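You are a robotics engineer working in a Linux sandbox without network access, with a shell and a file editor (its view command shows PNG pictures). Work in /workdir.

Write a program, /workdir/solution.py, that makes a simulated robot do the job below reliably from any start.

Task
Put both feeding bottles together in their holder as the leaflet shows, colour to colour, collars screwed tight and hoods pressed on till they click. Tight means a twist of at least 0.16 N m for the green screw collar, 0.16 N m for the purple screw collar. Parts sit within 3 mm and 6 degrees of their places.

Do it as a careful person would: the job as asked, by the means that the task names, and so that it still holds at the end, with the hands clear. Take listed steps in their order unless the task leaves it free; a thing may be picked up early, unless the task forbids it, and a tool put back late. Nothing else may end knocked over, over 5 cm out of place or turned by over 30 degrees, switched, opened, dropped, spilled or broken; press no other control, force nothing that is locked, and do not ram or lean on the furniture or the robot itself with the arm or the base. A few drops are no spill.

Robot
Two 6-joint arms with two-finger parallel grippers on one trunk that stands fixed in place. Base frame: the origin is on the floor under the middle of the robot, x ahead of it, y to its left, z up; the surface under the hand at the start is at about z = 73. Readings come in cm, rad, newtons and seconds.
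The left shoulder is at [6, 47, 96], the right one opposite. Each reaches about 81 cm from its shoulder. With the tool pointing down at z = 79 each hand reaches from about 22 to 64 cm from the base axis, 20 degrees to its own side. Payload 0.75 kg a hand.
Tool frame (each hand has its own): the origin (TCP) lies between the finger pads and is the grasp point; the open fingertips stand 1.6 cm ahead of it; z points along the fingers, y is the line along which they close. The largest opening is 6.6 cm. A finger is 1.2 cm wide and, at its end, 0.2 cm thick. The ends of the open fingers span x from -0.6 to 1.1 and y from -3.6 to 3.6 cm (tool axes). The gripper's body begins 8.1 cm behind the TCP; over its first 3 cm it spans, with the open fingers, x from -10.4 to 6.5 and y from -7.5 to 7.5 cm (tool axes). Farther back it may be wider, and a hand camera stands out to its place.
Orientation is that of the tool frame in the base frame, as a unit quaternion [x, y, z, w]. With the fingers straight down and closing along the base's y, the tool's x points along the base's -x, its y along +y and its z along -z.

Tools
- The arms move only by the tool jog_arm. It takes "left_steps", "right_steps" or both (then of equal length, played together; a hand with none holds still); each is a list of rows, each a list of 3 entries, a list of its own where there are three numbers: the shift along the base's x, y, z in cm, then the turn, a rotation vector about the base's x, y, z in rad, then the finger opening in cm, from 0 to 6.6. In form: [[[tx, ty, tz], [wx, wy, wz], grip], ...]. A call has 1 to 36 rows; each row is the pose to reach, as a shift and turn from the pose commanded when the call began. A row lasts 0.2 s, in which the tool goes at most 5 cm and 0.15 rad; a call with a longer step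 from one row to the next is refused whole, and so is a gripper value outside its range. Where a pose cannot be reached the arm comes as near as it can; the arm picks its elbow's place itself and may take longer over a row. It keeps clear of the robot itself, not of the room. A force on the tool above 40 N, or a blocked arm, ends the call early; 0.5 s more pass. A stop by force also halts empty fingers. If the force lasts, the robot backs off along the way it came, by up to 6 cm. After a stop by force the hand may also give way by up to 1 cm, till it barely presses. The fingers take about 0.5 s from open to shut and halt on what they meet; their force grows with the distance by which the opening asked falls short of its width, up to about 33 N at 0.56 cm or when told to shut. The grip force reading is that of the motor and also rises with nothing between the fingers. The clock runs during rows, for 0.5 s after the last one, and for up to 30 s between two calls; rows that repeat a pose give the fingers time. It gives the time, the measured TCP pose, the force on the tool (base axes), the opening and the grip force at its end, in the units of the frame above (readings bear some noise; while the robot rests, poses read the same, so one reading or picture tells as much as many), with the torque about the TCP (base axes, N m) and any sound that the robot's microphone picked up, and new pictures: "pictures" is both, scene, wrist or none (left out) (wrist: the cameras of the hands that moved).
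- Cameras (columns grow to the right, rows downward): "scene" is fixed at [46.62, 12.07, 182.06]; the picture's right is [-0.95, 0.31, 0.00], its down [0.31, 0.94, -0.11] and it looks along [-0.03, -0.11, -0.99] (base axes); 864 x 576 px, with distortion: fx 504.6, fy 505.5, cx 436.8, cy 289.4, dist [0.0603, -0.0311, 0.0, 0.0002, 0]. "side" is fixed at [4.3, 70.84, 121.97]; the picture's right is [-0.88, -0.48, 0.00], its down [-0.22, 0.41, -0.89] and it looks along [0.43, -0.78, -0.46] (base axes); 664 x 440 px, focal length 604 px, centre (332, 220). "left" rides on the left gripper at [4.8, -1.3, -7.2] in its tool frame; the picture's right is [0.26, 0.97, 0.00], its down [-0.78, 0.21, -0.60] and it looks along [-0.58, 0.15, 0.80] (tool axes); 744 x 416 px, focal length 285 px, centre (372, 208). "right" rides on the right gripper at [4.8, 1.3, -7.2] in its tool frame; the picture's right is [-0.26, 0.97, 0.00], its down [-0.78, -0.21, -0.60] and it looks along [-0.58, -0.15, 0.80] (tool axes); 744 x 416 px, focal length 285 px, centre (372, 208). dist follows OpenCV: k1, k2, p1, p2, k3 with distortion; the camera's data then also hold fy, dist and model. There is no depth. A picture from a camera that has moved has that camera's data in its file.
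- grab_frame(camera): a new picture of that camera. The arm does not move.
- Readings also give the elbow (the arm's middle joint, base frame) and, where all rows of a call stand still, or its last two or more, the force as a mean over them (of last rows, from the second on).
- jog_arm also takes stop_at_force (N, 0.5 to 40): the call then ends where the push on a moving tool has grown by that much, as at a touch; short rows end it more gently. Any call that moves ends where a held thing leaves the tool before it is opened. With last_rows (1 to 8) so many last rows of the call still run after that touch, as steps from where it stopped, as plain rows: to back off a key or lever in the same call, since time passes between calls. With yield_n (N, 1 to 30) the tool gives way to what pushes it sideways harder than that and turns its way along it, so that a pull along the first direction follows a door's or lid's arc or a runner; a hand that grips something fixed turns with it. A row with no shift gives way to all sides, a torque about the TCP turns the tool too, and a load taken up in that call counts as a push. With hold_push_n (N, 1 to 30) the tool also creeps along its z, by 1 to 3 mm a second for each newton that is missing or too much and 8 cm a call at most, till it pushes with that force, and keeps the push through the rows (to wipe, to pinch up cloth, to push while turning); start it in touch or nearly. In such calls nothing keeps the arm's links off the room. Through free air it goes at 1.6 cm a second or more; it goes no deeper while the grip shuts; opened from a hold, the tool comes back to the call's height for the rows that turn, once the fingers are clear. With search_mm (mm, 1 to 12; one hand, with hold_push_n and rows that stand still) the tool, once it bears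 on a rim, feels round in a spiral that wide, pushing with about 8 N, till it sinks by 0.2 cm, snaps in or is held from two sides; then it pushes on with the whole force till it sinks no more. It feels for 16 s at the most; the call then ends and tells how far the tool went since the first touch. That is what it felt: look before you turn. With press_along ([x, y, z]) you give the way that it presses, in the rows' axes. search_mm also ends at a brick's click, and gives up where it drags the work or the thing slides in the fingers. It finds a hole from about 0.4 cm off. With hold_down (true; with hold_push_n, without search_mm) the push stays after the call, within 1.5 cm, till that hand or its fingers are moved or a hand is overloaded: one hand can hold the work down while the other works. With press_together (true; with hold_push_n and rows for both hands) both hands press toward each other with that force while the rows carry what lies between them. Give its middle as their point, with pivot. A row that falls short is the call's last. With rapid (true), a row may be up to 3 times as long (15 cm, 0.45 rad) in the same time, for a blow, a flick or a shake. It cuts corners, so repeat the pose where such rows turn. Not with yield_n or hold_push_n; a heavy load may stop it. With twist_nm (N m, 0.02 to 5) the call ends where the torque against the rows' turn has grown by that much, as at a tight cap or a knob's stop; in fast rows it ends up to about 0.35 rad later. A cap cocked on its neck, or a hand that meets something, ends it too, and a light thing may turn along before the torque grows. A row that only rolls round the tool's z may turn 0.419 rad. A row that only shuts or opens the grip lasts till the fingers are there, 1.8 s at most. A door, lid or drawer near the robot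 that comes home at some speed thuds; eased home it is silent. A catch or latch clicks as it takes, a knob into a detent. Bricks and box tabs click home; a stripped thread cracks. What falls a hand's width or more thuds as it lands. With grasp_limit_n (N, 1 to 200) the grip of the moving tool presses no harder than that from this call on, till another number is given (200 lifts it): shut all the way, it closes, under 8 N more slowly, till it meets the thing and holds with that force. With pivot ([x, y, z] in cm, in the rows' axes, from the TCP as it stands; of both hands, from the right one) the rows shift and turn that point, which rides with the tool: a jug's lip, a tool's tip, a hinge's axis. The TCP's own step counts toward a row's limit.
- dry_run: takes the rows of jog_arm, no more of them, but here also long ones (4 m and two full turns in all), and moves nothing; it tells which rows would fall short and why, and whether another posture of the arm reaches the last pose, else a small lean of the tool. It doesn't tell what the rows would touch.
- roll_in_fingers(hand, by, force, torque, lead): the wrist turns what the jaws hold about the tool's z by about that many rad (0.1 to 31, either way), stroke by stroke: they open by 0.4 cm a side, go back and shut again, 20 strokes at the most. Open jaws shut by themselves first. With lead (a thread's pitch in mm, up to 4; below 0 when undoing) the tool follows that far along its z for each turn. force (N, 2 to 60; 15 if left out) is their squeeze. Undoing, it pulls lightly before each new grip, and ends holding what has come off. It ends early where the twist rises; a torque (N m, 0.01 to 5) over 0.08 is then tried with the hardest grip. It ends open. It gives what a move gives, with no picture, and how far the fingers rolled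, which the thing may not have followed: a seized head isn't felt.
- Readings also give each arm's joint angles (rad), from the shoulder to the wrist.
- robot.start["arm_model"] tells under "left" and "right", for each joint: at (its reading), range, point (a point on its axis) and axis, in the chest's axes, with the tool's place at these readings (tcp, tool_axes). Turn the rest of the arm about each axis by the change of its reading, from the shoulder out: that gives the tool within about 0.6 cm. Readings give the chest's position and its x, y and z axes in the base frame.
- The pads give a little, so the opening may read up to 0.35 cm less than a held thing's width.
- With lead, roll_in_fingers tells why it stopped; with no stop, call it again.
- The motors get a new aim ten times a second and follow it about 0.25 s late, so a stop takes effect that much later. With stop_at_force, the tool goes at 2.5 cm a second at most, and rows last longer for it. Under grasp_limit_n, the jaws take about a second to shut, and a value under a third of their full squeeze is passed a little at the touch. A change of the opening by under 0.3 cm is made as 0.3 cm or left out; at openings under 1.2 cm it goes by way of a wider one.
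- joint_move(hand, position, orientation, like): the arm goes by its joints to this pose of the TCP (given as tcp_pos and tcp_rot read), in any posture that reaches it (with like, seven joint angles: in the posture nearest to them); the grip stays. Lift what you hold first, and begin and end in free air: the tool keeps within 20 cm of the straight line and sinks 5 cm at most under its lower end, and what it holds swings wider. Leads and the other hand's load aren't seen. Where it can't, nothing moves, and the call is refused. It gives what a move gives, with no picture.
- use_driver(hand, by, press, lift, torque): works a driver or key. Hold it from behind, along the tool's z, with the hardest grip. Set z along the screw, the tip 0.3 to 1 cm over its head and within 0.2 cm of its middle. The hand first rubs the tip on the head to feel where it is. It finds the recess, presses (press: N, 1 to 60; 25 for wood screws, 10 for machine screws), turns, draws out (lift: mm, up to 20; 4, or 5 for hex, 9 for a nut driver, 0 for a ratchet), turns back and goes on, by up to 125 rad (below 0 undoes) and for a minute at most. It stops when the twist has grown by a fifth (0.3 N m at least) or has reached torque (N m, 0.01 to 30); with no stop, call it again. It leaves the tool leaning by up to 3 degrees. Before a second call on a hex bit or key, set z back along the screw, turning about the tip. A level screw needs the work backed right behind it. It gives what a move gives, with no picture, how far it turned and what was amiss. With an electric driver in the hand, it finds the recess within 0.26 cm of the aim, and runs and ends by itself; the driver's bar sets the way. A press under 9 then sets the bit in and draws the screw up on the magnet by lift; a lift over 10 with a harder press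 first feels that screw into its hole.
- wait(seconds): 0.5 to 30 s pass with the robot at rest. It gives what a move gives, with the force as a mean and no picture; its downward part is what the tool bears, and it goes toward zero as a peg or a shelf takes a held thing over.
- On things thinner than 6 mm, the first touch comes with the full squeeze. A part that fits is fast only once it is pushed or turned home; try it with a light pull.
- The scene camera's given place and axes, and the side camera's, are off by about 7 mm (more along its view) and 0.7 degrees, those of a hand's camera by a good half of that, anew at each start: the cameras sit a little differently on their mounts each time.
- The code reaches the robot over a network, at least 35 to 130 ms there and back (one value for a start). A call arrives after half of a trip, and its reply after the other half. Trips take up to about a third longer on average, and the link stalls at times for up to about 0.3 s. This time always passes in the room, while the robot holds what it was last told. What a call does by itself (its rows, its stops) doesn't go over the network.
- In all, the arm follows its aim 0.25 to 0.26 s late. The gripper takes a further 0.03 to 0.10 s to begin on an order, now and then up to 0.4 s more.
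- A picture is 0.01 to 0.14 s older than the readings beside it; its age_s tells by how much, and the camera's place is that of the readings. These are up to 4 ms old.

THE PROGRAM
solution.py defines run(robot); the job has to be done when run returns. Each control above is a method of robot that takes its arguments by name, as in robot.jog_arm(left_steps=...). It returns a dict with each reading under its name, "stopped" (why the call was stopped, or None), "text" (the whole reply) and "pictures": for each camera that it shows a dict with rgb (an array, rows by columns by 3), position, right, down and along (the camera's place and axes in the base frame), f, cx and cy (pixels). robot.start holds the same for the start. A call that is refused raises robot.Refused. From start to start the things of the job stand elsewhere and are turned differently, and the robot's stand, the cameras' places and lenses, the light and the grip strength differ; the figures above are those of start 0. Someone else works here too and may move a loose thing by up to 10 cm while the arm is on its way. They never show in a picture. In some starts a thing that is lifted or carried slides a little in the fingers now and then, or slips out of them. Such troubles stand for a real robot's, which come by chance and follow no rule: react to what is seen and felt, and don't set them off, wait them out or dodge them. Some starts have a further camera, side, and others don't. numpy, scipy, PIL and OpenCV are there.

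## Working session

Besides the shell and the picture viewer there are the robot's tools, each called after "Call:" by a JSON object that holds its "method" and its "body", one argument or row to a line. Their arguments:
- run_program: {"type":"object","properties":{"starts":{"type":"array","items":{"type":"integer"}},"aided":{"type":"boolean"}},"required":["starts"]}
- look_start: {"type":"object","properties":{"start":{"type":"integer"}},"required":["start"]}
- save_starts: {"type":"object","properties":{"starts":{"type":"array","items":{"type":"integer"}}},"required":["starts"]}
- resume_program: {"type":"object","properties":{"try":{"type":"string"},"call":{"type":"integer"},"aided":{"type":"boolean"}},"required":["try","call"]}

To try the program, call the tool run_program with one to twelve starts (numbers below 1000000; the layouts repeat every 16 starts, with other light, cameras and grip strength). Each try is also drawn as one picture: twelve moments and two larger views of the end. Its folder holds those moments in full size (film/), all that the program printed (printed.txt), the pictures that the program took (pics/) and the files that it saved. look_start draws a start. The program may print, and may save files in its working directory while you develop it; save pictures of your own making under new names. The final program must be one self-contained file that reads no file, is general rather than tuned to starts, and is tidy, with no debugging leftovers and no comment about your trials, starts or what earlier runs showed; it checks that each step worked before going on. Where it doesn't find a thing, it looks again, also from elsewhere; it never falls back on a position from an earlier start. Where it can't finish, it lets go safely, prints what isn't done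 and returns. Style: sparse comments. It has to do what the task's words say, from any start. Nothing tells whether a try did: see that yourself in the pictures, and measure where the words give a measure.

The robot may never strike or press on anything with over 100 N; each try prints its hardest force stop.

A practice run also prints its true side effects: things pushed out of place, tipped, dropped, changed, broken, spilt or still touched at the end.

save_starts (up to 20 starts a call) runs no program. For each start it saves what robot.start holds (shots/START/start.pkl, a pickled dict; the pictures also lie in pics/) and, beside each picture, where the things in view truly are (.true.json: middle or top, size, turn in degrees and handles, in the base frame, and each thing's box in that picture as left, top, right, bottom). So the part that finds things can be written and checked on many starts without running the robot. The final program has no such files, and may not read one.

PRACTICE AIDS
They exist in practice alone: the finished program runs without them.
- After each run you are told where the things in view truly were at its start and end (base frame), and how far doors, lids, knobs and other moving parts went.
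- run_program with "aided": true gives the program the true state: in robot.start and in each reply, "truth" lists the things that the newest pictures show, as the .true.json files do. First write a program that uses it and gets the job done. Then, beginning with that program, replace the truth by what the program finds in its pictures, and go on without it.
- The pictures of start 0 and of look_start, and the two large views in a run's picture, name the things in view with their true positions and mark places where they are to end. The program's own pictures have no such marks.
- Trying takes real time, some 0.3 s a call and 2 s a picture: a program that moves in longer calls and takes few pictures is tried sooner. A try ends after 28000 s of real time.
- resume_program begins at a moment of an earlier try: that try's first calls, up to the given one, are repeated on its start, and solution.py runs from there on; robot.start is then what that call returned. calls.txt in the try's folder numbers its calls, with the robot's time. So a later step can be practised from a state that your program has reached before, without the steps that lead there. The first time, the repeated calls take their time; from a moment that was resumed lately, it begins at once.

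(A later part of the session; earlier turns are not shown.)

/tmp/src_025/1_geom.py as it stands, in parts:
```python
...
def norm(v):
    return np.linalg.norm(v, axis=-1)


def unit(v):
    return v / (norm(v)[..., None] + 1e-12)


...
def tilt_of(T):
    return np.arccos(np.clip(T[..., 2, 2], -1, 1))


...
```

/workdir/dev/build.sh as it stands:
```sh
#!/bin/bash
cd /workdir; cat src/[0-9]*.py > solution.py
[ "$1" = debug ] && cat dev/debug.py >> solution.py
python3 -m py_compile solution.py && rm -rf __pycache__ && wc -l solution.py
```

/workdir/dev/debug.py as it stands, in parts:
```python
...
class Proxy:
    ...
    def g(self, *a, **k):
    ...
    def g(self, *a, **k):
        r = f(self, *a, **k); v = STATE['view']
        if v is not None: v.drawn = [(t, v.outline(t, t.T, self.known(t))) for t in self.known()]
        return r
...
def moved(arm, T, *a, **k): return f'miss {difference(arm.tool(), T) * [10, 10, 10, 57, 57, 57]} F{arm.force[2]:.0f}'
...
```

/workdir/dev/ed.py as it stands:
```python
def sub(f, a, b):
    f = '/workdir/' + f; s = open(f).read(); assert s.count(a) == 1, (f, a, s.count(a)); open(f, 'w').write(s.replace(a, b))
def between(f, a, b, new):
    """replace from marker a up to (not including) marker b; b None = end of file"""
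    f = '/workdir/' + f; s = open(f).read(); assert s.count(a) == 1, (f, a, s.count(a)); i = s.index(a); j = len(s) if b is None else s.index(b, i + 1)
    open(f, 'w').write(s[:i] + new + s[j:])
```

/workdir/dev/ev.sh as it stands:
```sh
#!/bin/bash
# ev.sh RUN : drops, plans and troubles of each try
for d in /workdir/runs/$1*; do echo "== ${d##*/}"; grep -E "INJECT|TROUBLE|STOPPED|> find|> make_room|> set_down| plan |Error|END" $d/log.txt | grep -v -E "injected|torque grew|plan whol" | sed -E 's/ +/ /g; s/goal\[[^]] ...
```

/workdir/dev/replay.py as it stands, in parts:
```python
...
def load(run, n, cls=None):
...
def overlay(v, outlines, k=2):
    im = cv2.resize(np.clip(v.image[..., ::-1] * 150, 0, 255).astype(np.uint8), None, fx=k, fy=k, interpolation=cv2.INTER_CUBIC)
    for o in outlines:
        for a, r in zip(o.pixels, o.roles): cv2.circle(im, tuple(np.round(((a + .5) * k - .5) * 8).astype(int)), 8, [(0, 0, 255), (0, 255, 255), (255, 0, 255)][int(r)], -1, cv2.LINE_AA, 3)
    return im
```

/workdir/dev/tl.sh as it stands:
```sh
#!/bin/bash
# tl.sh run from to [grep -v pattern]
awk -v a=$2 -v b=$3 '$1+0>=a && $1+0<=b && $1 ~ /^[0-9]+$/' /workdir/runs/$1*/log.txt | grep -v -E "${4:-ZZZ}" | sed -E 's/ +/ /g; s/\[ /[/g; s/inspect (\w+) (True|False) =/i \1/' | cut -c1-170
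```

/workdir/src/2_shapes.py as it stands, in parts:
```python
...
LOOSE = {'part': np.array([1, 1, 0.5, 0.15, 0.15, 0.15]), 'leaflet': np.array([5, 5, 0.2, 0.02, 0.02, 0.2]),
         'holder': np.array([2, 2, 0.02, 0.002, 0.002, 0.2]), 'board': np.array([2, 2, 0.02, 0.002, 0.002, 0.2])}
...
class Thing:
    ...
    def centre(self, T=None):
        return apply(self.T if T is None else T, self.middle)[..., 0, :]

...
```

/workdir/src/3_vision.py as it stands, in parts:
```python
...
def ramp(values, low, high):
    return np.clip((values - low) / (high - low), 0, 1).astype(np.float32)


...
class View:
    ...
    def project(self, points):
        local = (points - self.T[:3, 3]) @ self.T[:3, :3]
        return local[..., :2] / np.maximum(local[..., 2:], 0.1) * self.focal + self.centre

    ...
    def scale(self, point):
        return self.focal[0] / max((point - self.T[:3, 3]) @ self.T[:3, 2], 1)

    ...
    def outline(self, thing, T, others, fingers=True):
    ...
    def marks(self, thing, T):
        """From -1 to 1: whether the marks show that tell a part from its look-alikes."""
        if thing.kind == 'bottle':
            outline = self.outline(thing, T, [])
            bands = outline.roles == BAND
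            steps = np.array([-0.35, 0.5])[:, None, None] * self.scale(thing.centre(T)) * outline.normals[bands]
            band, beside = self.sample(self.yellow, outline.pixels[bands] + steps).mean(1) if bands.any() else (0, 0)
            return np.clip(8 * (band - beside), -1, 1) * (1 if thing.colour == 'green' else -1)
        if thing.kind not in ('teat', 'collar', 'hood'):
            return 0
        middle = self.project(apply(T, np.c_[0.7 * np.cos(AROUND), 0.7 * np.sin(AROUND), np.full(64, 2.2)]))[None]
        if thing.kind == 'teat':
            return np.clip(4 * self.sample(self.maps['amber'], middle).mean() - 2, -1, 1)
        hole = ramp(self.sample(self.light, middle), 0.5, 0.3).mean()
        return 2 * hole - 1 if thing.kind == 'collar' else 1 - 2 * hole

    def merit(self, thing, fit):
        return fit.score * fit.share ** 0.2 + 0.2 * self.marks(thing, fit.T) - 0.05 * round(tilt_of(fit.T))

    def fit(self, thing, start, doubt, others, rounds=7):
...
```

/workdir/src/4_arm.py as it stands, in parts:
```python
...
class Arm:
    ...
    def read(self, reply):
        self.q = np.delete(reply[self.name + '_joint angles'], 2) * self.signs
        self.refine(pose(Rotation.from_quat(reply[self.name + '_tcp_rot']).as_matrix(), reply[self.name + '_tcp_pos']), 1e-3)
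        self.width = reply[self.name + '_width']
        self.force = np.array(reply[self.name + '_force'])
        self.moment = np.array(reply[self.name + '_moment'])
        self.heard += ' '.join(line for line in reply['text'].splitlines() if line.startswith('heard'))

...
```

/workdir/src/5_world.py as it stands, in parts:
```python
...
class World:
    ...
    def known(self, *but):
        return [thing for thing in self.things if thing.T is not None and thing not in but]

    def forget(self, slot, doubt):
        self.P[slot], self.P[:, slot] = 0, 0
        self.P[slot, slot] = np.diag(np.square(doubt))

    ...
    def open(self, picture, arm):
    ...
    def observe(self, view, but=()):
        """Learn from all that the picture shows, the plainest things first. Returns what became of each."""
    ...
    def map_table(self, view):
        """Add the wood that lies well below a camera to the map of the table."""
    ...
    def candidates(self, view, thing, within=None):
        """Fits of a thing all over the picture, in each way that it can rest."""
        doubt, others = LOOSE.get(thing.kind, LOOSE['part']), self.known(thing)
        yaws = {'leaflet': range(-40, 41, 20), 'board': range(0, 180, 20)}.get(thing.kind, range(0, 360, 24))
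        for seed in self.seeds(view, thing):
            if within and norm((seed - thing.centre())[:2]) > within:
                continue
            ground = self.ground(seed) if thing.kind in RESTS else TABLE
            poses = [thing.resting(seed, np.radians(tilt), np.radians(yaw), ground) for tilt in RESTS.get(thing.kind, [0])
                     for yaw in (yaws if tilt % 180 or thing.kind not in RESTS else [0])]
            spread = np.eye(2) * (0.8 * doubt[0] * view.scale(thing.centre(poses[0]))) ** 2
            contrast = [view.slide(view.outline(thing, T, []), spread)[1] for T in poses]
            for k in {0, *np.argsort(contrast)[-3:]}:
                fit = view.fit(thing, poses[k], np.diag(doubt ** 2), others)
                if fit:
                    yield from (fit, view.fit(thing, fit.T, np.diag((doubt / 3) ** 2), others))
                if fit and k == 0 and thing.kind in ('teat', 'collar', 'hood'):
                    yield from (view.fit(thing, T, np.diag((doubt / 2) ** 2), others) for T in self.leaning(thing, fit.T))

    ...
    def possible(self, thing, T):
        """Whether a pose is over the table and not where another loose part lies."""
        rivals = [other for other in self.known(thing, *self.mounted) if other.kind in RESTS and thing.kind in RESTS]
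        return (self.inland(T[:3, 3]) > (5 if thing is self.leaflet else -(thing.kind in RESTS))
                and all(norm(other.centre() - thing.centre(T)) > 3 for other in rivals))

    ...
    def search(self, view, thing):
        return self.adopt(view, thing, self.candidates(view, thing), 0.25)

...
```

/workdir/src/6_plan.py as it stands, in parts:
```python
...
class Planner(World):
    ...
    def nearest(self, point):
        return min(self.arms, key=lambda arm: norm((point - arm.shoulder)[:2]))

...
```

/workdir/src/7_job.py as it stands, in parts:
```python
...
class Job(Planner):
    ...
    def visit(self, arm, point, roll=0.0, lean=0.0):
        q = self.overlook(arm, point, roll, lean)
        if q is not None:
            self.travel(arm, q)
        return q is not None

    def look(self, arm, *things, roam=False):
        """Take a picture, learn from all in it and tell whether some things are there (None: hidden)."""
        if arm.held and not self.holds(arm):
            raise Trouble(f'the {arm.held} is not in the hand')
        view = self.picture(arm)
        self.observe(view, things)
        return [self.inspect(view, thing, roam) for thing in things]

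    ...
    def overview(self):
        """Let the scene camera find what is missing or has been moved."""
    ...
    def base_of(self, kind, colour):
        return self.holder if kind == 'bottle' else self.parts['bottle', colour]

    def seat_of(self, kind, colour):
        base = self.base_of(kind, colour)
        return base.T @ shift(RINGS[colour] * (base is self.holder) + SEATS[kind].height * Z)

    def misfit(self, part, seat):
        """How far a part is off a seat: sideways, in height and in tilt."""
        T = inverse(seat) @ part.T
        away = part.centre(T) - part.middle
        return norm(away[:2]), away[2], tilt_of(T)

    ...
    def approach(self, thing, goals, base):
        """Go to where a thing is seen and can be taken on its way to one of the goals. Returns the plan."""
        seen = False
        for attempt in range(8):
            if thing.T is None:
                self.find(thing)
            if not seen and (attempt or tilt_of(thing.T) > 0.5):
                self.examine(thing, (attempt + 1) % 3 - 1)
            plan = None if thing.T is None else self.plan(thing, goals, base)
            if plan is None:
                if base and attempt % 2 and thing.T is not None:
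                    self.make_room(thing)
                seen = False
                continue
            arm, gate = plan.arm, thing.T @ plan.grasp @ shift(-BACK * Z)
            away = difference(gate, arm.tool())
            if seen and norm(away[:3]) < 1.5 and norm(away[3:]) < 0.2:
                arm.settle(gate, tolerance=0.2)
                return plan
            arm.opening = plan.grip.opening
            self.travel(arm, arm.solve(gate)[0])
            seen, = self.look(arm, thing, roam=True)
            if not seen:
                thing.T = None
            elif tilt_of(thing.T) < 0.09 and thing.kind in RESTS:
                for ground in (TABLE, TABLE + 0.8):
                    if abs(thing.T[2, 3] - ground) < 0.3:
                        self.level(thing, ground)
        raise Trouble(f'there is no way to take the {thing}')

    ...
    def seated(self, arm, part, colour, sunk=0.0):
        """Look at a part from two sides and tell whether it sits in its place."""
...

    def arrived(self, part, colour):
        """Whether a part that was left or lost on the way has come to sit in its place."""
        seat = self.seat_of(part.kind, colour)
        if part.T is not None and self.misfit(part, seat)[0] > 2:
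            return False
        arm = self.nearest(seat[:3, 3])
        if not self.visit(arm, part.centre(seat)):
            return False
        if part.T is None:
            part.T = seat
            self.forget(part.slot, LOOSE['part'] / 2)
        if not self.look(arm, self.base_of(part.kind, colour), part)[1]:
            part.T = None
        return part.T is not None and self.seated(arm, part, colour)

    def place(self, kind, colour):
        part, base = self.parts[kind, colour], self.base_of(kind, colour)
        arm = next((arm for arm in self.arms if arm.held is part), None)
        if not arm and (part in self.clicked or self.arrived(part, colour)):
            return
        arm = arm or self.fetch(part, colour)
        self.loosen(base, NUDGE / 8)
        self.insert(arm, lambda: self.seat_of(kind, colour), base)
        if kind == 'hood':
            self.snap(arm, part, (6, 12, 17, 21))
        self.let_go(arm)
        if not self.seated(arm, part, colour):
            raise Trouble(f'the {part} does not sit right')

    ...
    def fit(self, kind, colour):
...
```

Call:
{"method": "run_program", "body": {
  "starts": [13,4,11],
  "aided": true
}}

```text
start 13: the program ran to its end; ended at 1199 s after 710 calls; force stops 0; side effects: none; picture: runs/035_start13/film.png
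truly, at the start (base frame, cm): twin bottle holder middle [49.5, -4.4, 74.8], turned -114.0 degrees; green banded bottle middle [57.5, 36.7, 78.4], turned -176.0 degrees; blue vent tube middle [57.4, 24.0, 78.2], turned -141.0 degrees; amber teat middle [38.9, 15.2, 75.8], turned 121.0 degrees; purple banded bottle middle [61.5, -38.3, 79.2], turned 151.0 degrees; blue vent tube middle [34.5, -28.6, 77.4], turned 149.0 degrees; amber teat middle [61.9, -49.7, 75.0], turned -4.0 degrees; green screw collar middle [49.9, 28.2, 75.1], turned -52.0 degrees; green teat hood middle [39.0, 33.2, 75.6], turned -145.0 degrees; purple screw collar middle [55.1, -33.2, 75.1], turned 104.0 degrees; purple teat hood middle [34.1, -38.3, 75.1], turned 67.0 degrees; purple bottle board middle [55.2, -31.9, 74.9], turned -120.0 degrees; green bottle board middle [48.5, 22.0, 74.9], turned -90.0 degrees
truly, at the end (base frame, cm): twin bottle holder middle [42.1, 0.1, 74.8], turned -94.0 degrees; green banded bottle middle [44.6, 36.2, 75.5], turned 66.0 degrees; blue vent tube middle [47.0, 35.1, 75.4], turned -115.0 degrees; amber teat middle [51.6, 32.9, 75.5], turned 66.0 degrees; purple banded bottle middle [41.9, -4.7, 79.5], turned 54.0 degrees; blue vent tube middle [41.8, -4.7, 82.1], turned 21.0 degrees; amber teat middle [41.8, -4.7, 87.2], turned -96.0 degrees; green screw collar middle [49.6, 33.8, 75.6], turned -115.0 degrees; green teat hood middle [52.8, 39.2, 75.2], turned -49.0 degrees; purple screw collar middle [41.9, -4.7, 85.0], turned -43.0 degrees; purple teat hood middle [34.0, -38.3, 75.1], turned 67.0 degrees
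Stopped because the place for the green hood could not be made out. Not done: hood of the green bottle, hood of the purple bottle

start 4: the program ran to its end; ended at 723 s after 386 calls; force stops 0; side effects: none; picture: runs/035_start4/film.png
truly, at the start (base frame, cm): twin bottle holder middle [45.3, -6.0, 74.8], turned -120.0 degrees; green banded bottle middle [58.8, 22.1, 79.2], turned 15.0 degrees; blue vent tube middle [60.5, 16.1, 78.2], turned -82.0 degrees; amber teat middle [46.8, 17.0, 75.8], turned 124.0 degrees; purple banded bottle middle [68.0, -46.5, 75.5], turned -101.0 degrees; blue vent tube middle [56.7, -29.8, 78.2], turned -111.0 degrees; amber teat middle [41.7, -21.1, 75.0], turned 169.0 degrees; green screw collar middle [58.7, 33.4, 74.8], turned 10.0 degrees; green teat hood middle [43.6, 26.5, 75.9], turned -62.0 degrees; purple screw collar middle [40.0, -34.8, 75.1], turned 107.0 degrees; purple teat hood middle [48.6, -43.7, 75.9], turned 150.0 degrees; purple bottle board middle [50.0, -38.5, 74.9], turned -97.0 degrees; green bottle board middle [53.7, 21.2, 74.9], turned -82.0 degrees
truly, at the end (base frame, cm): twin bottle holder middle [45.5, -9.2, 74.8], turned -60.0 degrees; green banded bottle middle [43.1, -5.0, 79.5], turned 1.0 degrees; blue vent tube middle [43.2, -5.1, 82.1], turned -115.0 degrees; amber teat middle [43.2, -5.0, 87.2], turned 71.0 degrees; purple banded bottle middle [47.8, -13.3, 79.5], turned -50.0 degrees; blue vent tube middle [47.8, -13.2, 82.1], turned -80.0 degrees; amber teat middle [47.9, -13.1, 87.2], turned -150.0 degrees; green screw collar middle [48.4, -2.6, 74.9], turned 8.0 degrees; green teat hood middle [43.6, 26.5, 75.9], turned -61.0 degrees; purple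 screw collar middle [40.0, -34.8, 75.1], turned 107.0 degrees; purple teat hood middle [48.6, -43.7, 75.9], turned 150.0 degrees; purple bottle board middle [50.0, -38.5, 74.9], turned -97.0 degrees
Stopped because there is no way to take the green collar. Not done: collar of the green bottle, collar of the purple bottle, hood of the green bottle, hood of the purple bottle

start 11: the program ran to its end; ended at 740 s after 479 calls; force stops 0; side effects: none; picture: runs/035_start11/film.png
truly, at the start (base frame, cm): twin bottle holder middle [40.8, -0.6, 74.8], turned 15.0 degrees; green banded bottle middle [43.7, 22.3, 79.2], turned 26.0 degrees; blue vent tube middle [38.6, 35.3, 78.2], turned -59.0 degrees; amber teat middle [36.0, 20.3, 75.4], turned 18.0 degrees; purple banded bottle middle [62.5, -41.4, 78.4], turned -130.0 degrees; blue vent tube middle [44.9, -23.0, 78.2], turned 61.0 degrees; amber teat middle [34.6, -21.8, 75.0], turned -27.0 degrees; green screw collar middle [46.3, 41.4, 74.3], turned 135.0 degrees; green teat hood middle [52.4, 30.8, 75.9], turned -169.0 degrees; purple screw collar middle [66.1, -26.7, 74.3], turned -135.0 degrees; purple teat hood middle [51.0, -32.9, 75.9], turned 60.0 degrees; green bottle board middle [48.5, 27.0, 74.9], turned -90.0 degrees
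truly, at the end (base frame, cm): twin bottle holder middle [42.4, -0.8, 74.8], turned -85.0 degrees; green banded bottle middle [42.1, 3.9, 79.5], turned 5.0 degrees; blue vent tube middle [42.1, 3.9, 82.1], turned -83.0 degrees; amber teat middle [52.6, 44.3, 75.0], turned 118.0 degrees; purple banded bottle middle [42.9, -5.6, 79.5], turned -65.0 degrees; blue vent tube middle [42.9, -5.6, 82.1], turned 81.0 degrees; amber teat middle [43.0, -5.6, 87.2], turned 14.0 degrees; green screw collar middle [52.6, 44.3, 74.6], turned -84.0 degrees; green teat hood middle [52.4, 30.8, 75.9], turned -169.0 degrees; purple screw collar middle [66.1, -26.7, 74.3], turned -135.0 degrees; purple teat hood middle [51.0, -32.9, 75.9], turned 59.0 degrees; purple bottle board middle [49.5, -31.0, 74.9], turned -90.0 degrees; green bottle board middle [48.5, 27.0, 74.9], turned -90.0 degrees
Stopped because the green collar is not seen over its place. Not done: collar of the green bottle, collar of the purple bottle, hood of the green bottle, hood of the purple bottle
```

```bash
cd /workdir; dev/ev.sh 035 1300
```

```text
== 035_start11
222 > find atea321 drop gcol h 8 went 7.8 tilt 180 z 74.3328 (18.9 L tip0.35 lean125 tilt90) 340 !green collar was not where hand went438 !left arm cannot reach462 !green collar is not seen over its place464 > set_down L479 END cpu 86.218737221 robot time 740.2

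== 035_start13
304 drop gcol h 12 went 19.9 tilt 0 z 74.3416 drop pcol h 12 went 19.9 tilt 0 z 74.3535 drop ghoo h 12 went 9.4 tilt 116 z 75.2574 !place for green hood could not be made out594 > set_down L610 > find ghoo614 (12.4 L tip0.4 lean95 tilt90) 646 (5.9 L tip0.4 lean65 tilt0) 683 !place for green hood could not be made out703 > set_down L710 END cpu 124.101866276 robot time 1198.8

== 035_start4
 97 (14.3 R tip4.6 lean105 tilt90) 119 (2.7 R tip6.3 lean30 tilt0) 221 > find atea316 drop gcol h 8 went 5.7 tilt 160 z 74.9321 plan gcol gbot = 323 > find gcol327 plan gcol gbot = 329 > make_room gcol331 plan gcol gbot = 333 > make_room gcol335 plan gcol gbot = 337 > make_room gcol337 !there is no way to take green collar339 plan gcol gbot = 341 > make_room gcol343 plan gcol gbot = 345 > make_room gcol347 plan gcol gbot = 349 > make_room gcol351 plan gcol gbot = 353 > make_room gcol353 !there is no way to take green collar355 plan gcol gbot = 357 > make_room gcol359 plan gcol gbot = 361 > make_room gcol363 plan gcol gbot = 365 > make_room gcol367 plan gcol gbot = 369 > make_room gcol369 !there is no way to take green collar371 plan gcol gbot = 373 > make_room gcol375 plan gcol gbot = 377 > make_room gcol379 plan gcol gbot = 381 > make_room gcol383 plan gcol gbot = 385 > make_room gcol385 !there is no way to take green collar386 END cpu 100.583312996 robot time 723.3
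```

```bash
cd /workdir; dev/tl.sh 035_start13 535 576 'pic[0-9]| move |settle' | cut -c1-150 | head -48; echo; dev/tl.sh 035_start11 215 226 ' move |settle' | cut -c1-150
```

```text
535 INJECT drop ghoo h 12 [51.9 38.17] went 9.4 tilt 116 z 75.2
535 TROUBLE injected drop
535 TROUBLE injected drop
535 > recover 
536 jaws L 0 200 = w0.0 at [23.74 46.49 104.68] F[0.3 -0.6 0.7] M[0.02 -0.03 -0.04] q5 0.00 lag -11
536 > place hood green
536 > arrived ghoo green
537 travel L = [39.2 8.7 106.78] q[-0.86 0.59 0.67 0.04 1.85 -0.04] miss [-13.91 2.28 57.29 1.07 -29.87 -8.3 ]
538 i gbot 0.53/0.20 tw[0.85 -0.27 -0.81] at [41.98 4.38 74.11] tilt 0.2 true [42.5, 4.9, 79.5] 0 err [-5.08 -5.27 0.15]
538 i ghoo True 0.42/0.99 tw[-1.85 2.68 -14.42] at [41.73 4.65 85.43] tilt 3.2 true [56.4, 43.7, 75.2] 116 err [-147.27 -389.5 123.59]
538 > seated L ghoo green
539 i gbot 0.51/0.14 tw[0.48 -0.71 0.24] at [42.06 4.25 74.12] tilt 0.2 true [42.5, 4.9, 79.5] 0 err [-4.19 -6.57 0.15]
539 i ghoo True 0.35/0.97 tw[2.42 -2.38 -9.09] at [41.79 4.59 85.2 ] tilt 3.5 true [56.4, 43.7, 75.2] 116 err [-146.72 -390. 121.3 ]
540 travel L = [39.28 8.58 106.81] q[-0.86 0.59 0.67 0.04 1.85 -0.04] miss [-0.43 0.18 -0.52 -0.23 1.06 -0.93]
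541 i gbot 0.47/0.12 tw[0.37 -0.16 0.58] at [42.05 4.27 74.12] tilt 0.2 true [42.5, 4.9, 79.5] 0 err [-4.32 -6.41 0.15]
541 i ghoo True 0.45/0.99 tw[2.09 -2.34 -8.78] at [41.82 4.54 85.01] tilt 3.5 true [56.4, 43.7, 75.2] 116 err [-146.38 -390.42 119.39]
541 misfit ghoo = (0.51 -0.91 0.06) 
541 < seated L ghoo green = False 
541 < arrived ghoo green = False 
542 travel L = [24.96 46.1 105.99] q[-0.01 -0.65 2.14 0. 1.53 0. ] miss [-7.28 4.62 -62.92 1.68 28.37 1.41]
543 > pick ghoo gbot
543 plan ghoo gbot = plan(0.9 L tip0.4 lean10 goal[42.07 4.27 85.92] tilt0) 
544 travel L = [41.04 6.25 92.36] q[-0.86 0.53 1.27 0.02 1.13 -0.07] miss [6.66 27.19 0.67 2.21 7.53 -6.41]
545 ADOPT ghoo mark 0.61 [0.2 -0.33 -0.93 -12.98 -7.04 1.49]
545 i ghoo True 0.43/0.83 tw[1. -0.71 -2.36] at [42.03 4.18 83.98] tilt 18.3 true [56.4, 43.7, 75.2] 116 err [-146.96 -389.32 108.1 ]
545 plan ghoo gbot = plan(0.6 L tip0.4 lean5 goal[42.07 4.27 85.92] tilt0) 
546 travel L = [40.47 6.85 92.64] q[-0.84 0.38 1.55 -0.06 0.79 -0.01] miss [-0.25 -1.41 -2.45 0.53 -2. 1.56]
547 i ghoo True 0.42/0.82 tw[0.61 -0.41 -1.82] at [42.08 4.1 83.87] tilt 19.8 true [56.4, 43.7, 75.2] 116 err [-146.57 -389.63 106.82]
547 plan ghoo gbot = plan(0.6 L tip0.4 lean5 goal[42.07 4.27 85.92] tilt0) 
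550 ADOPT ghoo mark 0.48 [0.23 -0.2 -0.29 -5.58 -12.38 -3.36]
550 i ghoo True 0.41/0.79 tw[0.56 -0.27 -0.68] at [42.32 3.9 83.58] tilt 31.5 true [56.4, 43.7, 75.2] 116 err [-147.97 -389.4 102.05]
556 jaws L 0 200 = w4.83 at [41.78 4.56 85.47] F[-3.7 2.6 1.7] M[-0.13 0.13 -0.05] q5 0.01 lag 31
558 i ghoo False 0.22/0.88 tw[-0.99 -0.3 -1.48] at [42.34 4.06 86.43] tilt 31.0 true [56.4, 43.7, 75.2] 116 err [-147.66 -387.97 130.6 ]
558 < pick ghoo gbot = plan(0.6 L tip0.4 lean5 goal[42.07 4.27 85.92] tilt0) 
558 > insert L gbot
558 > hover L gbot
559 travel L = [48.22 12.92 93.05] q[-0.68 0.64 1.05 0.02 1.35 0.14] miss [-1.07 1.44 1.54 -5.02 -5.12 6.23]
560 i gbot False 0.03/0.39 tw[6.13 4.65 0.76] at [42.04 4.28 74.12] tilt 0.2 true [46.7, 15.6, 87.8] 32 err [-46.44 -113.24 -82.84]
560 i ghoo False 0.11/1.00 tw[-5.69 4.74 -17.29] at [48.09 13.09 91.02] tilt 0.3 true [56.4, 43.7, 75.2] 116 err [-83.05 -305.98 179.59]
561 travel L = [23.91 46.15 104.59] q[-0.01 -0.68 2.2 0.01 1.5 -0.01] miss [-9.19 -33.76 4.64 5.56 1.73 -10.58]
562 inspect gbot = False 0.05/0.45 tw[1.68 -1.31 -2.89] at [42.04 4.28 74.12] tilt 0.2 true [21.3, 46.4, 99.3] 30 err [207.56 -421.24 -197.84]
563 travel L = [48.49 13.26 93.62] q[-0.67 0.66 1. 0.02 1.42 0.14] miss [5.73 29.54 -1.26 -1.55 -3.63 7.29]
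564 i gbot False 0.03/0.37 tw[6.79 3.72 1.39] at [42.04 4.28 74.12] tilt 0.2 true [46.8, 16.0, 88.4] 33 err [-47.44 -117.24 -88.84]
564 i ghoo False 0.09/1.00 tw[-5.14 5.13 -17.82] at [48.31 13.46 91.58] tilt 1.5 true [56.4, 43.7, 75.2] 116 err [-80.46 -302.71 185.11]
565 travel L = [24.17 46.3 104.67] q[0.01 -0.67 2.2 -0. 1.5 0. ] miss [7.81 -22.01 -4.4 -2.21 2.71 4.4 ]
566 inspect gbot = False 0.10/0.48 tw[3.67 -1.39 -5.73] at [42.04 4.28 74.12] tilt 0.2 true [21.5, 46.5, 99.4] 31 err [205.56 -422.24 -198.84]
567 travel L = [48.17 12.83 93.79] q[-0.68 0.65 1. 0.03 1.42 0.13] miss [-5.2 26.94 -2.14 0.79 -3.45 -0.55]
568 i gbot False 0.03/0.38 tw[6.1 3.78 1.61] at [42.04 4.28 74.12] tilt 0.2 true [46.6, 15.6, 88.6] 33 err [-45.43 -113.24 -90.84]

215 > seated R bven purple
216 pic216 R whol75 bboa74 wlea51 pcol68 atea57
216 i pbot True 0.45/0.60 tw[-0.52 -0.52 3.6 ] at [42.41 -5.42 74.13] tilt 0.1 true [42.8, -5.5, 79.5] 0 err [-3.86 0.83 0.32]
216 i bven True 0.76/0.90 tw[-0.4 -1.8 -0.53] at [42.62 -5.25 77.62] tilt 2.1 true [42.9, -5.6, 82.1] 0 err [-3.93 2.38 -0.82]
217 travel R = [39.04 -8.61 94.75] q[0.86 0.45 1.32 -0.01 1.21 0.01] miss [2.04 -3.71 -7.78 -1.37 8.65 1.55]
218 pic218 R whol75 bboa77 bboa89 wlea65 pcol71
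218 i pbot True 0.43/0.66 tw[-0.89 -0.78 3.18] at [42.41 -5.42 74.14] tilt 0.1 true [42.8, -5.5, 79.5] 0 err [-3.85 0.85 0.36]
218 i bven True 0.63/0.80 tw[0.15 0.11 -0.09] at [42.59 -5.27 77.63] tilt 1.7 true [42.9, -5.6, 82.1] 0 err [-4.07 2.29 -0.71]
218 misfit bven = (0.03 -0.11 0.03) 
218 misfit bven = (0.06 -0.01 0.00) 
218 < seated R bven purple = True 
218 > place teat green
218 > arrived atea green
218 misfit atea = (17.52 -11.97 0.30) 
218 < arrived atea green = False 
219 travel R = [23.79 -46.69 104.5 ] q[0.01 -0.68 2.2 0. 1.49 0. ] miss [8.61 -25.38 4.66 1.69 -5.55 0.28]
220 pic220 None whol80 bboa98 bboa99 wlea97 gbot56 pbot50 gcol60 pcol60 ghoo69 phoo57 atea36 atea53
220 > pick atea gbot
220 plan atea gbot = plan(1.3 L tip0.55 lean15 goal[41.62 4.09 85.21] tilt0) 
221 travel L = [34.62 20.01 81.7 ] q[-0.82 0.38 1.93 0.16 0.78 0.21] miss [4.84 23.28 -4.46 -7.14 5.23 12.78]
222 pic222 L whol59 bboa99 ghoo66
222 i atea False 0.04/1.00 tw[-0.5 -0.32 -0.06] at [35.88 20.11 73.35] tilt 17.1 true [31.8, 25.3, 75.0] 0 err [36.32 -48.14 2.63]
222 > find atea
223 travel L = [23.56 47.06 104.32] q[-0.01 -0.67 2.2 0.01 1.5 -0.01] miss [-8.67 -17.39 0.92 6.99 -3.42 -10.4 ]
224 pic224 None whol79 bboa98 bboa99 wlea97 gbot54 pbot51 gcol55 pcol60 ghoo72 phoo54 atea45
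225 travel L = [26.89 25.36 95.2 ] q[-0.81 -0.11 2.06 0. 1.17 -1.1 ] miss [2.23 19.13 -5.34 -3.11 7.32 -0.86]
226 pic226 L whol74 bboa86 gcol83 ghoo78
226 i atea True 0.72/1.00 tw[0.47 1.08 -0.19] at [31.17 25.31 72.98] tilt 2.9 true [31.8, 25.3, 75.0] 0 err [-5.31 0.38 -0.19]
226 plan atea gbot = plan(1.0 L tip0.55 lean10 goal[41.62 4.09 85.21] tilt0) 
```

```bash
cd /workdir; dev/tl.sh 035_start11 328 464 'pic[0-9]| move |settle|> sink|i gbot|arrived|> hover|> insert' | cut -c1-140 | head -70
```

```text
328 i gcol True 0.77/1.00 tw[0.67 0.28 -0.47] at [67.33 49.29 75.53] tilt 178.9 true [67.9, 49.0, 74.3] 180 err [-5.48 2.93 -0.96]
328 plan gcol gbot = plan(18.9 L tip0.35 lean125 goal[52.41 54.74 75.52] tilt90) 
329 travel L = [62.5 53.82 79.04] q[0.38 0.85 1.48 -1.32 0.85 2.11] miss [1.13 -9.33 14.73 9.89 -10.14 -7.48]
330 ADOPT gcol mark 0.35 [-0.26 0.2 -2.19 0.28 -171.67 -9.26]
330 i gcol True 0.45/1.00 tw[-1.04 0.83 0.51] at [67.07 49.49 73.34] tilt 8.7 true [67.9, 49.0, 74.3] 180 err [-6.87 3.46 3.54]
330 plan gcol gbot = plan(1.5 L tip0.35 lean20 goal[41.63 4.07 84.16] tilt0) 
331 travel L = [65.65 48.17 82.33] q[-0.02 0.84 1.06 0.12 0.96 -0.05] miss [-4.13 -2.43 3.01 -6.36 -4.59 -3.65]
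332 i gcol True 0.43/1.00 tw[0.73 -0.71 2.86] at [67.26 49.45 73.4 ] tilt 6.4 true [67.9, 49.0, 74.3] 180 err [-5.42 3.39 4.12]
332 plan gcol gbot = plan(1.1 L tip0.35 lean20 goal[41.63 4.07 84.16] tilt0) 
340 i gcol False 0.30/1.00 tw[-0.74 0.11 1.5 ] at [67.26 49.45 73.4 ] tilt 6.4 true [67.9, 49.0, 74.3] 180 err [-5.42 3.39 4.12]
340 TROUBLE the green collar was not where the hand went
340 TROUBLE the green collar was not where the hand went
340 > recover 
341 jaws L 6.60 = w6.57 at [67.16 49.42 76.92] F[-6.3 0.4 1.2] M[-0.05 0.04 -0.04] q5 -0.02 lag -3
342 > place collar green
342 misfit gcol = (52.06 -10.77 0.11) 
343 travel L = [23.6 46.93 104.7 ] q[-0. -0.68 2.19 -0. 1.5 0.01] miss [-4.07 -25.45 -5.69 -1.9 -2.94 8.48]
344 inspect pbot = True 0.32/0.53 tw[3.64 -2.17 -16.18] at [42.43 -5.43 74.14] tilt 0.1 true [42.8, -5.5, 79.5] 0 err [-3.56 0.8 0.36]
344 > pick gcol gbot
344 plan gcol gbot = plan(1.4 L tip0.35 lean20 goal[41.64 4.08 84.16] tilt0) 
345 travel L = [65.13 48.89 81.03] q[0. 0.84 1.1 0.09 0.91 -0.03] miss [1.84 20.88 0.1 1.74 5.44 -7.69]
346 i gcol True 0.42/1.00 tw[-1.08 -0.04 2.4 ] at [67.27 49.45 73.44] tilt 5.8 true [67.9, 49.0, 74.3] 180 err [-5.4 3.54 4.56]
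346 plan gcol gbot = plan(1.1 L tip0.35 lean20 goal[41.64 4.08 84.16] tilt0) 
355 i gcol False 0.32/1.00 tw[-0.66 0.16 1.33] at [67.27 49.45 73.44] tilt 5.8 true [67.9, 49.0, 74.3] 180 err [-5.4 3.54 4.56]
355 TROUBLE the green collar was not where the hand went
355 TROUBLE the green collar was not where the hand went
355 > recover 
356 jaws L 6.60 = w6.57 at [67.15 49.04 77.06] F[-5. -0.1 1.5] M[-0.02 0.05 0.03] q5 -0.00 lag 11
357 > place collar green
357 misfit gcol = (52.07 -10.73 0.10) 
358 travel L = [23.44 47.01 104.63] q[-0. -0.68 2.2 0. 1.5 -0.01] miss [-2.27 -31.28 -0.01 0.82 -2.74 -7.65]
359 inspect pbot = True 0.32/0.54 tw[3.35 -1.99 -14.89] at [42.44 -5.42 74.14] tilt 0.1 true [42.8, -5.5, 79.5] 0 err [-3.52 0.82 0.36]
359 > pick gcol gbot
359 plan gcol gbot = plan(1.4 L tip0.35 lean20 goal[41.64 4.08 84.16] tilt0) 
360 travel L = [65.08 48.96 80.68] q[0.01 0.85 1.11 0.08 0.9 0.01] miss [1.67 29.66 -3.83 0.22 5.53 9.3 ]
361 i gcol True 0.43/1.00 tw[-0.95 -0.27 1.85] at [67.27 49.43 73.46] tilt 5.3 true [67.9, 49.0, 74.3] 180 err [-5.4 3.52 4.83]
361 plan gcol gbot = plan(1.0 L tip0.35 lean20 goal[41.64 4.08 84.16] tilt0) 
362 travel L = [65.42 48.93 82.11] q[0.01 0.82 1.12 0.06 0.89 0.02] miss [-0.11 3.48 2.03 0.07 -2.82 2.12]
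363 i gcol True 0.41/1.00 tw[-0.83 -0.2 1.93] at [67.27 49.43 73.48] tilt 4.8 true [67.9, 49.0, 74.3] 180 err [-5.43 3.56 5.01]
363 plan gcol gbot = plan(1.0 L tip0.35 lean20 goal[41.64 4.08 84.16] tilt0) 
367 i gcol True 0.36/1.00 tw[-0.65 0.17 0.56] at [67.17 49.4 73.53] tilt 5.9 true [67.9, 49.0, 74.3] 180 err [-5.98 3.76 5.46]
370 jaws L 0 200 = w4.88 at [67.44 49.38 75.81] F[-4.7 -0.9 1.9] M[0.01 0.01 -0.01] q5 0.07 lag 2
372 i gcol False 0.31/1.00 tw[-0.25 -0.06 0.43] at [67.25 49.38 76.53] tilt 5.8 true [68.0, 49.0, 77.3] 180 err [-6.24 3.58 5.46]
372 < pick gcol gbot = plan(1.0 L tip0.35 lean20 goal[41.64 4.08 84.16] tilt0) 
373 travel L = [44.74 13.08 93.36] q[-0.69 0.37 1.53 -0.12 0.87 0.33] miss [1.88 -3.73 3.67 -3.68 -5.92 5.39]
374 i gbot True 0.49/0.46 tw[0.05 0.01 -0.34] at [41.63 4.1 74.11] tilt 0.1 true [42.1, 4.0, 79.5] 0 err [-4.63 0.97 0.06]
374 i gcol True 0.49/1.00 tw[-0.31 0.13 0.49] at [44.66 13.09 91.13] tilt 3.2 true [45.2, 12.9, 91.9] 174 err [-4.66 1.7 5.5 ]
375 travel L = [41.64 4.12 93.16] q[-0.84 0.49 1.35 -0.14 0.89 0.47] miss [-1.02 -2.38 5.78 4.31 -5.13 -0.13]
376 i gbot 0.53/0.22 tw[0.45 -0.5 -0.3 ] at [41.63 4.1 74.11] tilt 0.1 true [42.1, 4.0, 79.5] 0 err [-4.63 0.97 0.06]
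376 i gcol True 0.47/0.99 tw[-0.07 0.08 0.07] at [41.66 4.1 90.88] tilt 0.6 true [42.2, 3.9, 91.7] 171 err [-5.38 1.89 5.01]
378 i gbot True 0.37/0.25 tw[2.05 -1.87 -2.88] at [41.76 4.04 74.1 ] tilt 0.2 true [42.1, 3.9, 79.5] 1 err [-3.29 1.27 -0. ]
378 i gcol True 0.43/0.99 tw[-0.06 0.06 0.02] at [41.75 3.89 86.26] tilt 1.1 true [42.2, 3.7, 87.1] 173 err [-4.42 1.72 4.89]
387 < sink L 1.30 = False 
389 i gbot True 0.43/0.26 tw[-0.44 -0.16 0.75] at [41.74 4.01 74.1 ] tilt 0.2 true [42.1, 3.9, 79.5] 1 err [-3.48 0.93 0.02]
389 i gcol True 0.36/0.96 tw[0.37 -0.14 -0.68] at [41.84 3.8 85.89] tilt 6.4 true [42.3, 3.5, 86.8] 178 err [-4.06 1.58 4.06]
398 < sink L 1.30 = False 
400 i gbot 0.43/0.23 tw[-0.66 0.94 -0.01] at [41.74 4.01 74.1 ] tilt 0.2 true [42.1, 3.9, 79.5] 0 err [-3.51 0.92 0.02]
400 i gcol True 0.39/0.90 tw[0.66 -0.77 -0.89] at [41.9 3.94 85.78] tilt 5.2 true [42.3, 3.7, 86.8] 179 err [-3.53 1.24 2.98]
406 < sink L 1.30 = False 
408 i gbot 0.49/0.22 tw[-1.68 1.56 0.64] at [41.74 4.01 74.1 ] tilt 0.2 true [42.1, 4.0, 79.5] 0 err [-3.5 -0.06 0.01]
408 i gcol True 0.39/0.89 tw[0.39 -0.43 -0.73] at [41.89 4.01 85.74] tilt 4.6 true [42.3, 3.9, 86.8] 178 err [-3.77 0.1 2.64]
417 < sink L 1.30 = False 
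419 i gbot 0.53/0.22 tw[-1.34 1.66 0.22] at [41.74 4.01 74.1 ] tilt 0.2 true [42.1, 4.0, 79.5] 0 err [-3.5 -0.06 0.01]
419 i gcol True 0.36/0.88 tw[0.63 -0.71 -0.66] at [41.75 3.94 85.68] tilt 4.6 true [42.1, 3.9, 86.8] 179 err [-3.12 -0.6 2.02]
428 < sink L 1.30 = False 
430 i gbot 0.37/0.22 tw[-0.79 1.07 0.15] at [41.74 4.01 74.1 ] tilt 0.2 true [42.1, 4.0, 79.5] 0 err [-3.5 -0.07 0.01]
430 i gcol True 0.34/0.88 tw[0.22 -0.18 -0.67] at [41.87 3.86 85.62] tilt 3.3 true [42.2, 3.9, 86.8] 179 err [-3.02 -1.05 1.38]
438 TROUBLE the left arm cannot reach
438 TROUBLE the left arm cannot reach
438 TROUBLE the left arm cannot reach
```

```bash
cd /workdir; cat > /tmp/t1.py <<'E'
exec(open('/workdir/dev/replay.py').read())
ims=[]
w,v=load('035_start11',330); T180=w.parts['collar','green'].T
for n in (328,330,332,340,346,376):
    w,v=load('035_start11',n); t=w.parts['collar','green']; w.observe(v,[t]); others=w.known(t)
    T=T180 if n<370 else t.moved(t.T,np.r_[0,0,0,np.pi,0,0])
    f=v.fit(t,T,np.diag((LOOSE['part']/3)**2),others); g=v.fit(t,t.moved(T,np.r_[0,0,0,np.pi,0,0]),np.diag((LOOSE['part']/3)**2),others)
    print(n,[(round(x.score,2),round(v.merit(t,x),2),round(np.degrees(tilt_of(x.T)))) for x in (f,g)])
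    im=overlay(v,[v.outline(t,f.T,others)],2); c=(v.project(t.centre(f.T))*2).astype(int); im=np.pad(im,((200,200),(200,200),(0,0)))
    ims.append(im[c[1]+30:c[1]+370,c[0]+30:c[0]+370])
cv2.imwrite('/tmp/a.png',np.vstack([np.hstack(ims[:3]),np.hstack(ims[3:])]))
E
python3 /tmp/t1.py
```

```text
328 [(np.float64(0.77), np.float64(0.55), 178), (np.float64(0.37), np.float64(0.32), 1)]
330 [(np.float64(0.53), np.float64(0.18), 179), (np.float64(0.49), np.float64(0.52), 7)]
332 [(np.float64(0.62), np.float64(0.45), 180), (np.float64(0.5), np.float64(0.42), 1)]
340 [(np.float64(0.41), np.float64(0.35), 180), (np.float64(0.31), np.float64(0.27), 3)]
346 [(np.float64(0.58), np.float64(0.52), 180), (np.float64(0.4), np.float64(0.37), 1)]
376 [(np.float64(0.62), np.float64(0.27), 171), (np.float64(0.47), np.float64(0.49), 1)]
```

View /tmp/a.png

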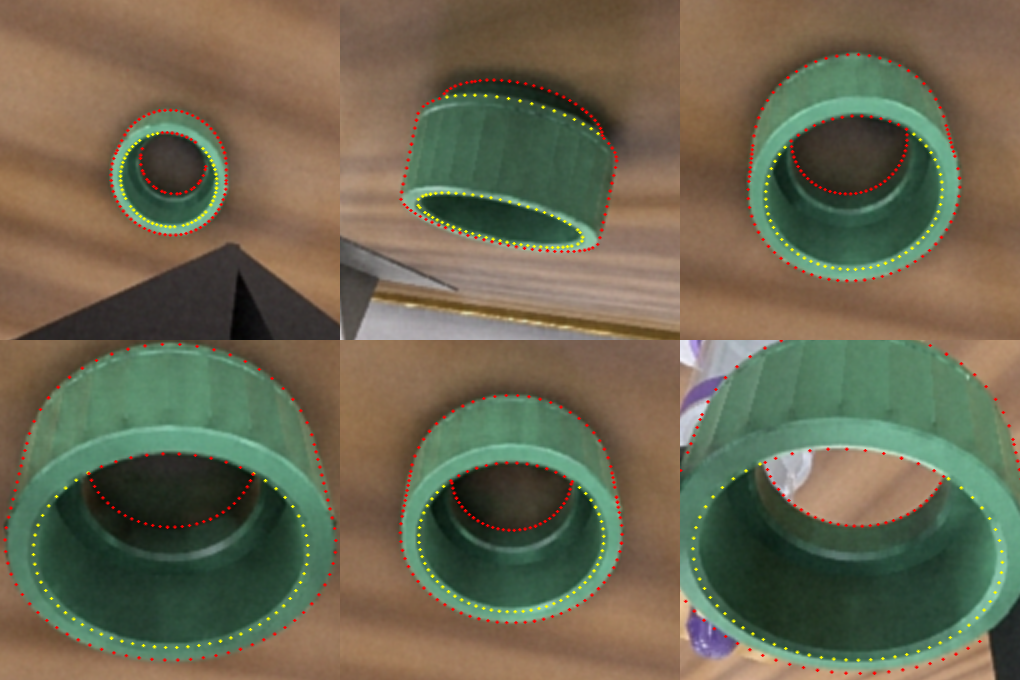

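```bash
cd /workdir; PYTHONPATH=dev python3 - <<'E'
from ed import *
sub('src/3_vision.py', """        return 2 * hole - 1 if thing.kind == 'collar' else 1 - 2 * hole
""", """        end_on = ramp(abs(unit(T[:3, 3] - self.T[:3, 3]) @ T[:3, 2]), 0.6, 0.85)
        return (2 * hole - 1) * end_on if thing.kind == 'collar' else 1 - 2 * hole
""")
sub('src/3_vision.py', """        return fit.score * fit.share ** 0.2 + 0.2 * self.marks(thing, fit.T) - 0.05 * round(tilt_of(fit.T))
""", """        toppled = min(round(tilt_of(fit.T)), 1 if self.scale(fit.T[:3, 3]) > 8 else 2)
        return fit.score * fit.share ** 0.2 + 0.2 * self.marks(thing, fit.T) - 0.05 * toppled
""")
sub('src/5_world.py', "for k in {0, *np.argsort(contrast)[-3:]}:", "for k in {0, len(poses) - 1, *np.argsort(contrast)[-3:]}:")
between('src/7_job.py', "    def arrived(self, part, colour):", "    def place(self", '''    def arrived(self, part, colour):
        """Whether a part that was left or lost on the way has come to sit in its place."""
        if part.T is None:
            self.overview()
        seat, lost = self.seat_of(part.kind, colour), part.T is None
        arm = self.nearest(seat[:3, 3])
        if not lost and self.misfit(part, seat)[0] > 2 or not self.visit(arm, part.centre(seat)):
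            return False
        if lost:
            part.T = seat
            self.forget(part.slot, LOOSE['part'] / 2)
        seen = self.look(arm, self.base_of(part.kind, colour), part)[1]
        if seen and self.seated(arm, part, colour):
            return True
        if lost or not seen:
            part.T = None
        return False

''')
sub('src/7_job.py', """            if not seen:
                thing.T = None
            elif tilt_of""", """            aside, above, _ = self.misfit(thing, goals[0])
            # What lies deeper than the seat is another part that has been fitted already.
            if not seen or base in self.mounted and aside < 2.5 and above < -0.6:
                thing.T, seen = None, False
            elif tilt_of""")
E
python3 /tmp/t1.py; cat dev/t_first.py; ls runs | tr '\n' ' '
```

```text
328 [(np.float64(0.77), np.float64(0.65), 178), (np.float64(0.37), np.float64(0.32), 1)]
330 [(np.float64(0.53), np.float64(0.48), 179), (np.float64(0.49), np.float64(0.49), 7)]
332 [(np.float64(0.62), np.float64(0.55), 180), (np.float64(0.5), np.float64(0.42), 1)]
340 [(np.float64(0.41), np.float64(0.39), 180), (np.float64(0.31), np.float64(0.29), 3)]
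346 [(np.float64(0.58), np.float64(0.6), 180), (np.float64(0.4), np.float64(0.37), 1)]
376 [(np.float64(0.62), np.float64(0.52), 171), (np.float64(0.47), np.float64(0.48), 1)]
"""first scene search on the saved first pictures of runs"""
exec(open('/workdir/dev/replay.py').read())
import gc, os
KEY = {'holder': 'holder', 'bottle': 'banded', 'vent': 'vent', 'teat': 'amber', 'collar': 'collar', 'hood': 'hood', 'board': 'board', 'leaflet': 'leaflet'}
ims = []
for d in sum((sorted(glob.glob(f'/workdir/runs/{r}*')) for r in sys.argv[1:]), []):
    gc.collect(); name = d.split('/')[-1]; cache_ = f'/workdir/runs/{name}/first.pkl'
    if not os.path.exists(cache_):
        if os.path.exists(d + '/snaps.pkl'): s = snaps(name)[0]; pic, truth = {**s['picture'], 'rgb': cv2.imdecode(s['picture']['rgb'], 1)}, s['truth']
        else: r = next(x[2] for x in pickle.load(open(d + '/log.pkl', 'rb')) if x[0] == 'scene'); pic, truth = r['pictures']['scene'], r.get('truth')
        pickle.dump((pic, truth), open(cache_, 'wb'))
    pic, truth = pickle.load(open(cache_, 'rb')); w = Job(Stub); v = w.open(pic, None); w.map_table(v); out = []
    for t in w.things: w.search(v, t)
    for t in w.things:
        c = [x for x in truth or [] if KEY[t.kind] in x['name'] and (t.colour not in SETS or t.colour in x['name'])]
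        if t.T is None: out.append(f'{t} MISSING'); continue
        if not c: continue
        m = apply(t.T, Z * (t.pieces[0].shape.high / 2 if t.kind in RESTS else 0))[0] if t.kind != 'leaflet' else t.centre()
        x = min(c, key=lambda x: norm((x['centre'] - m)[:2])); e = norm((x['centre'] - m)[:2]); dt = abs(np.degrees(tilt_of(t.T)) - x['tilt'])
        if (e > 3.5 or dt > 14) and not (t.kind == 'board' and len(c) < 2): out.append(f'{t} off {e:.1f} cm {dt:.0f} deg')
    print(name, '; '.join(out), flush=True)
    ims.append(cv2.resize(overlay(v, [v.outline(o, o.T, []) for o in w.known()], 1), (360, 240), interpolation=cv2.INTER_AREA)); cv2.putText(ims[-1], name, (2, 12), 0, .45, (0, 255, 255))
while len(ims) % 4: ims.append(ims[0] * 0)
cv2.imwrite('/tmp/a.png', np.vstack([np.hstack(ims[i:i + 4]) for i in range(0, len(ims), 4)]))
002_start0 003_start11 003_start15 003_start9 004_start9 005_start9 006_start15 007_start15 008_start15 009_start15 010_start15 011_start15 012_start15 013_start15 014_start15 015_start15 016_start15 017_start16 017_start17 017_start18 017_start19 017_start20 017_start21 017_start22 017_start23 018_start0 018_start15 019_start0 019_start15 019_start9 020_start0 020_start15 020_start9 021_start15 022_start15 023_start15 024_start15 025_start0 025_start15 025_start9 026_start0 026_start15 026_start9 027_start0 028_start0 029_start1 029_start2 029_start3 029_start4 029_start5 029_start6 030_start10 030_start11 030_start12 030_start13 030_start14 030_start21 030_start7 030_start8 031_start25 031_start27 031_start28 031_start8 032_start13 032_start21 032_start7 033_start13 033_start21 033_start7 034_start13 034_start4 034_start8 035_start11 035_start13 035_start4 
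```

```bash
cd /workdir; sed -i 's/w.map_table(v)/w.map_table(v)/' dev/t_first.py; timeout 560 python3 dev/t_first.py 017 026 029 030 031 2>&1 | tr '\n' ' '; dev/build.sh debug
```

```text
017_start16 green hood off 8.0 cm 8 deg 017_start17  017_start18  017_start19  017_start20  017_start21  017_start22 green bottle off 59.6 cm 1 deg; purple bottle off 60.2 cm 1 deg 017_start23  026_start0  026_start15  026_start9  029_start1 amber teat off 1.7 cm 19 deg 029_start2  029_start3  029_start4 amber teat off 0.7 cm 110 deg 029_start5  029_start6 purple hood off 9.6 cm 2 deg 030_start10  030_start11 amber teat off 2.8 cm 98 deg 030_start12  030_start13  030_start14 amber teat off 1.1 cm 119 deg 030_start21  030_start7  030_start8 amber teat off 1.3 cm 22 deg 031_start25 green bottle MISSING 031_start27  031_start28 amber teat off 0.9 cm 113 deg 031_start8 amber teat off 1.5 cm 20 deg; purple hood off 9.4 cm 8 deg 1752 solution.py
```

```bash
cd /workdir; cat > /tmp/t1.py <<'E'
exec(open('/workdir/dev/replay.py').read())
ims=[]
for name,kinds in [('017_start22',['bottle']),('031_start25',['bottle']),('017_start16',['hood']),('029_start6',['hood']),('031_start8',['hood'])]:
    pic,truth=pickle.load(open(f'/workdir/runs/{name}/first.pkl','rb')); w=Job(Stub); v=w.open(pic,None); w.map_table(v)
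    for t in w.things:
        if t.kind in kinds:
            fs=[f for f in w.candidates(v,t) if f and f.share>.3 and w.possible(t,f.T)]; fs.sort(key=lambda f:-v.merit(t,f)); seen=[]
            for f in fs:
                if all(norm(t.centre(f.T)-t.centre(g.T))>3 for g in seen): seen.append(f)
            print(name,t,[(t.centre(f.T)[:2].round(0).tolist(),round(np.degrees(tilt_of(f.T))),round(float(f.score),2),round(float(v.marks(t,f.T)),2)) for f in seen[:3]],[x['centre'][:2] for x in truth if t.colour in x['name'] and ('banded' if t.kind=='bottle' else t.kind) in x['name']])
        w.search(v,t)
    ims.append(overlay(v,[v.outline(o,o.T,[]) for o in w.known() if o.kind in kinds],1))
cv2.imwrite('/tmp/a.png',np.vstack([i[110:430] for i in ims[:3]]))
E
python3 /tmp/t1.py
```

```text
017_start22 green bottle [([57.0, -38.0], 1, 0.48, -0.18), ([54.0, 22.0], 1, 0.4, 0.14), ([53.0, 21.0], 66, 0.16, 0.13)] [[54.5, 22.0]]
017_start22 purple bottle [([54.0, 22.0], 1, 0.37, -0.16), ([31.0, -49.0], 5, 0.05, 0.09), ([32.0, 39.0], 1, 0.05, 0.0)] [[58.2, -37.7]]
031_start25 green bottle [([64.0, -17.0], 179, 0.27, 0.37)] [[37.1, 50.8]]
031_start25 purple bottle [([64.0, -18.0], 3, 0.53, 0.89), ([38.0, 47.0], 10, 0.05, -0.06)] [[61.9, -17.2]]
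017_start16 green hood [([47.0, 28.0], 7, 0.56, 1.0)] [[46.0, 28.5]]
017_start16 purple hood [([42.0, -42.0], 15, 0.76, 1.0)] [[40.8, -42.3]]
029_start6 green hood [([35.0, 17.0], 2, 0.56, 1.0)] [[34.7, 16.1]]
029_start6 purple hood [([36.0, -44.0], 1, 0.57, 1.0)] [[35.0, -44.2]]
031_start8 green hood [([48.0, 37.0], 17, 0.83, 1.0)] [[48.2, 36.1]]
031_start8 purple hood [([47.0, -39.0], 1, 0.59, 1.0)] [[46.1, -39.2]]
```

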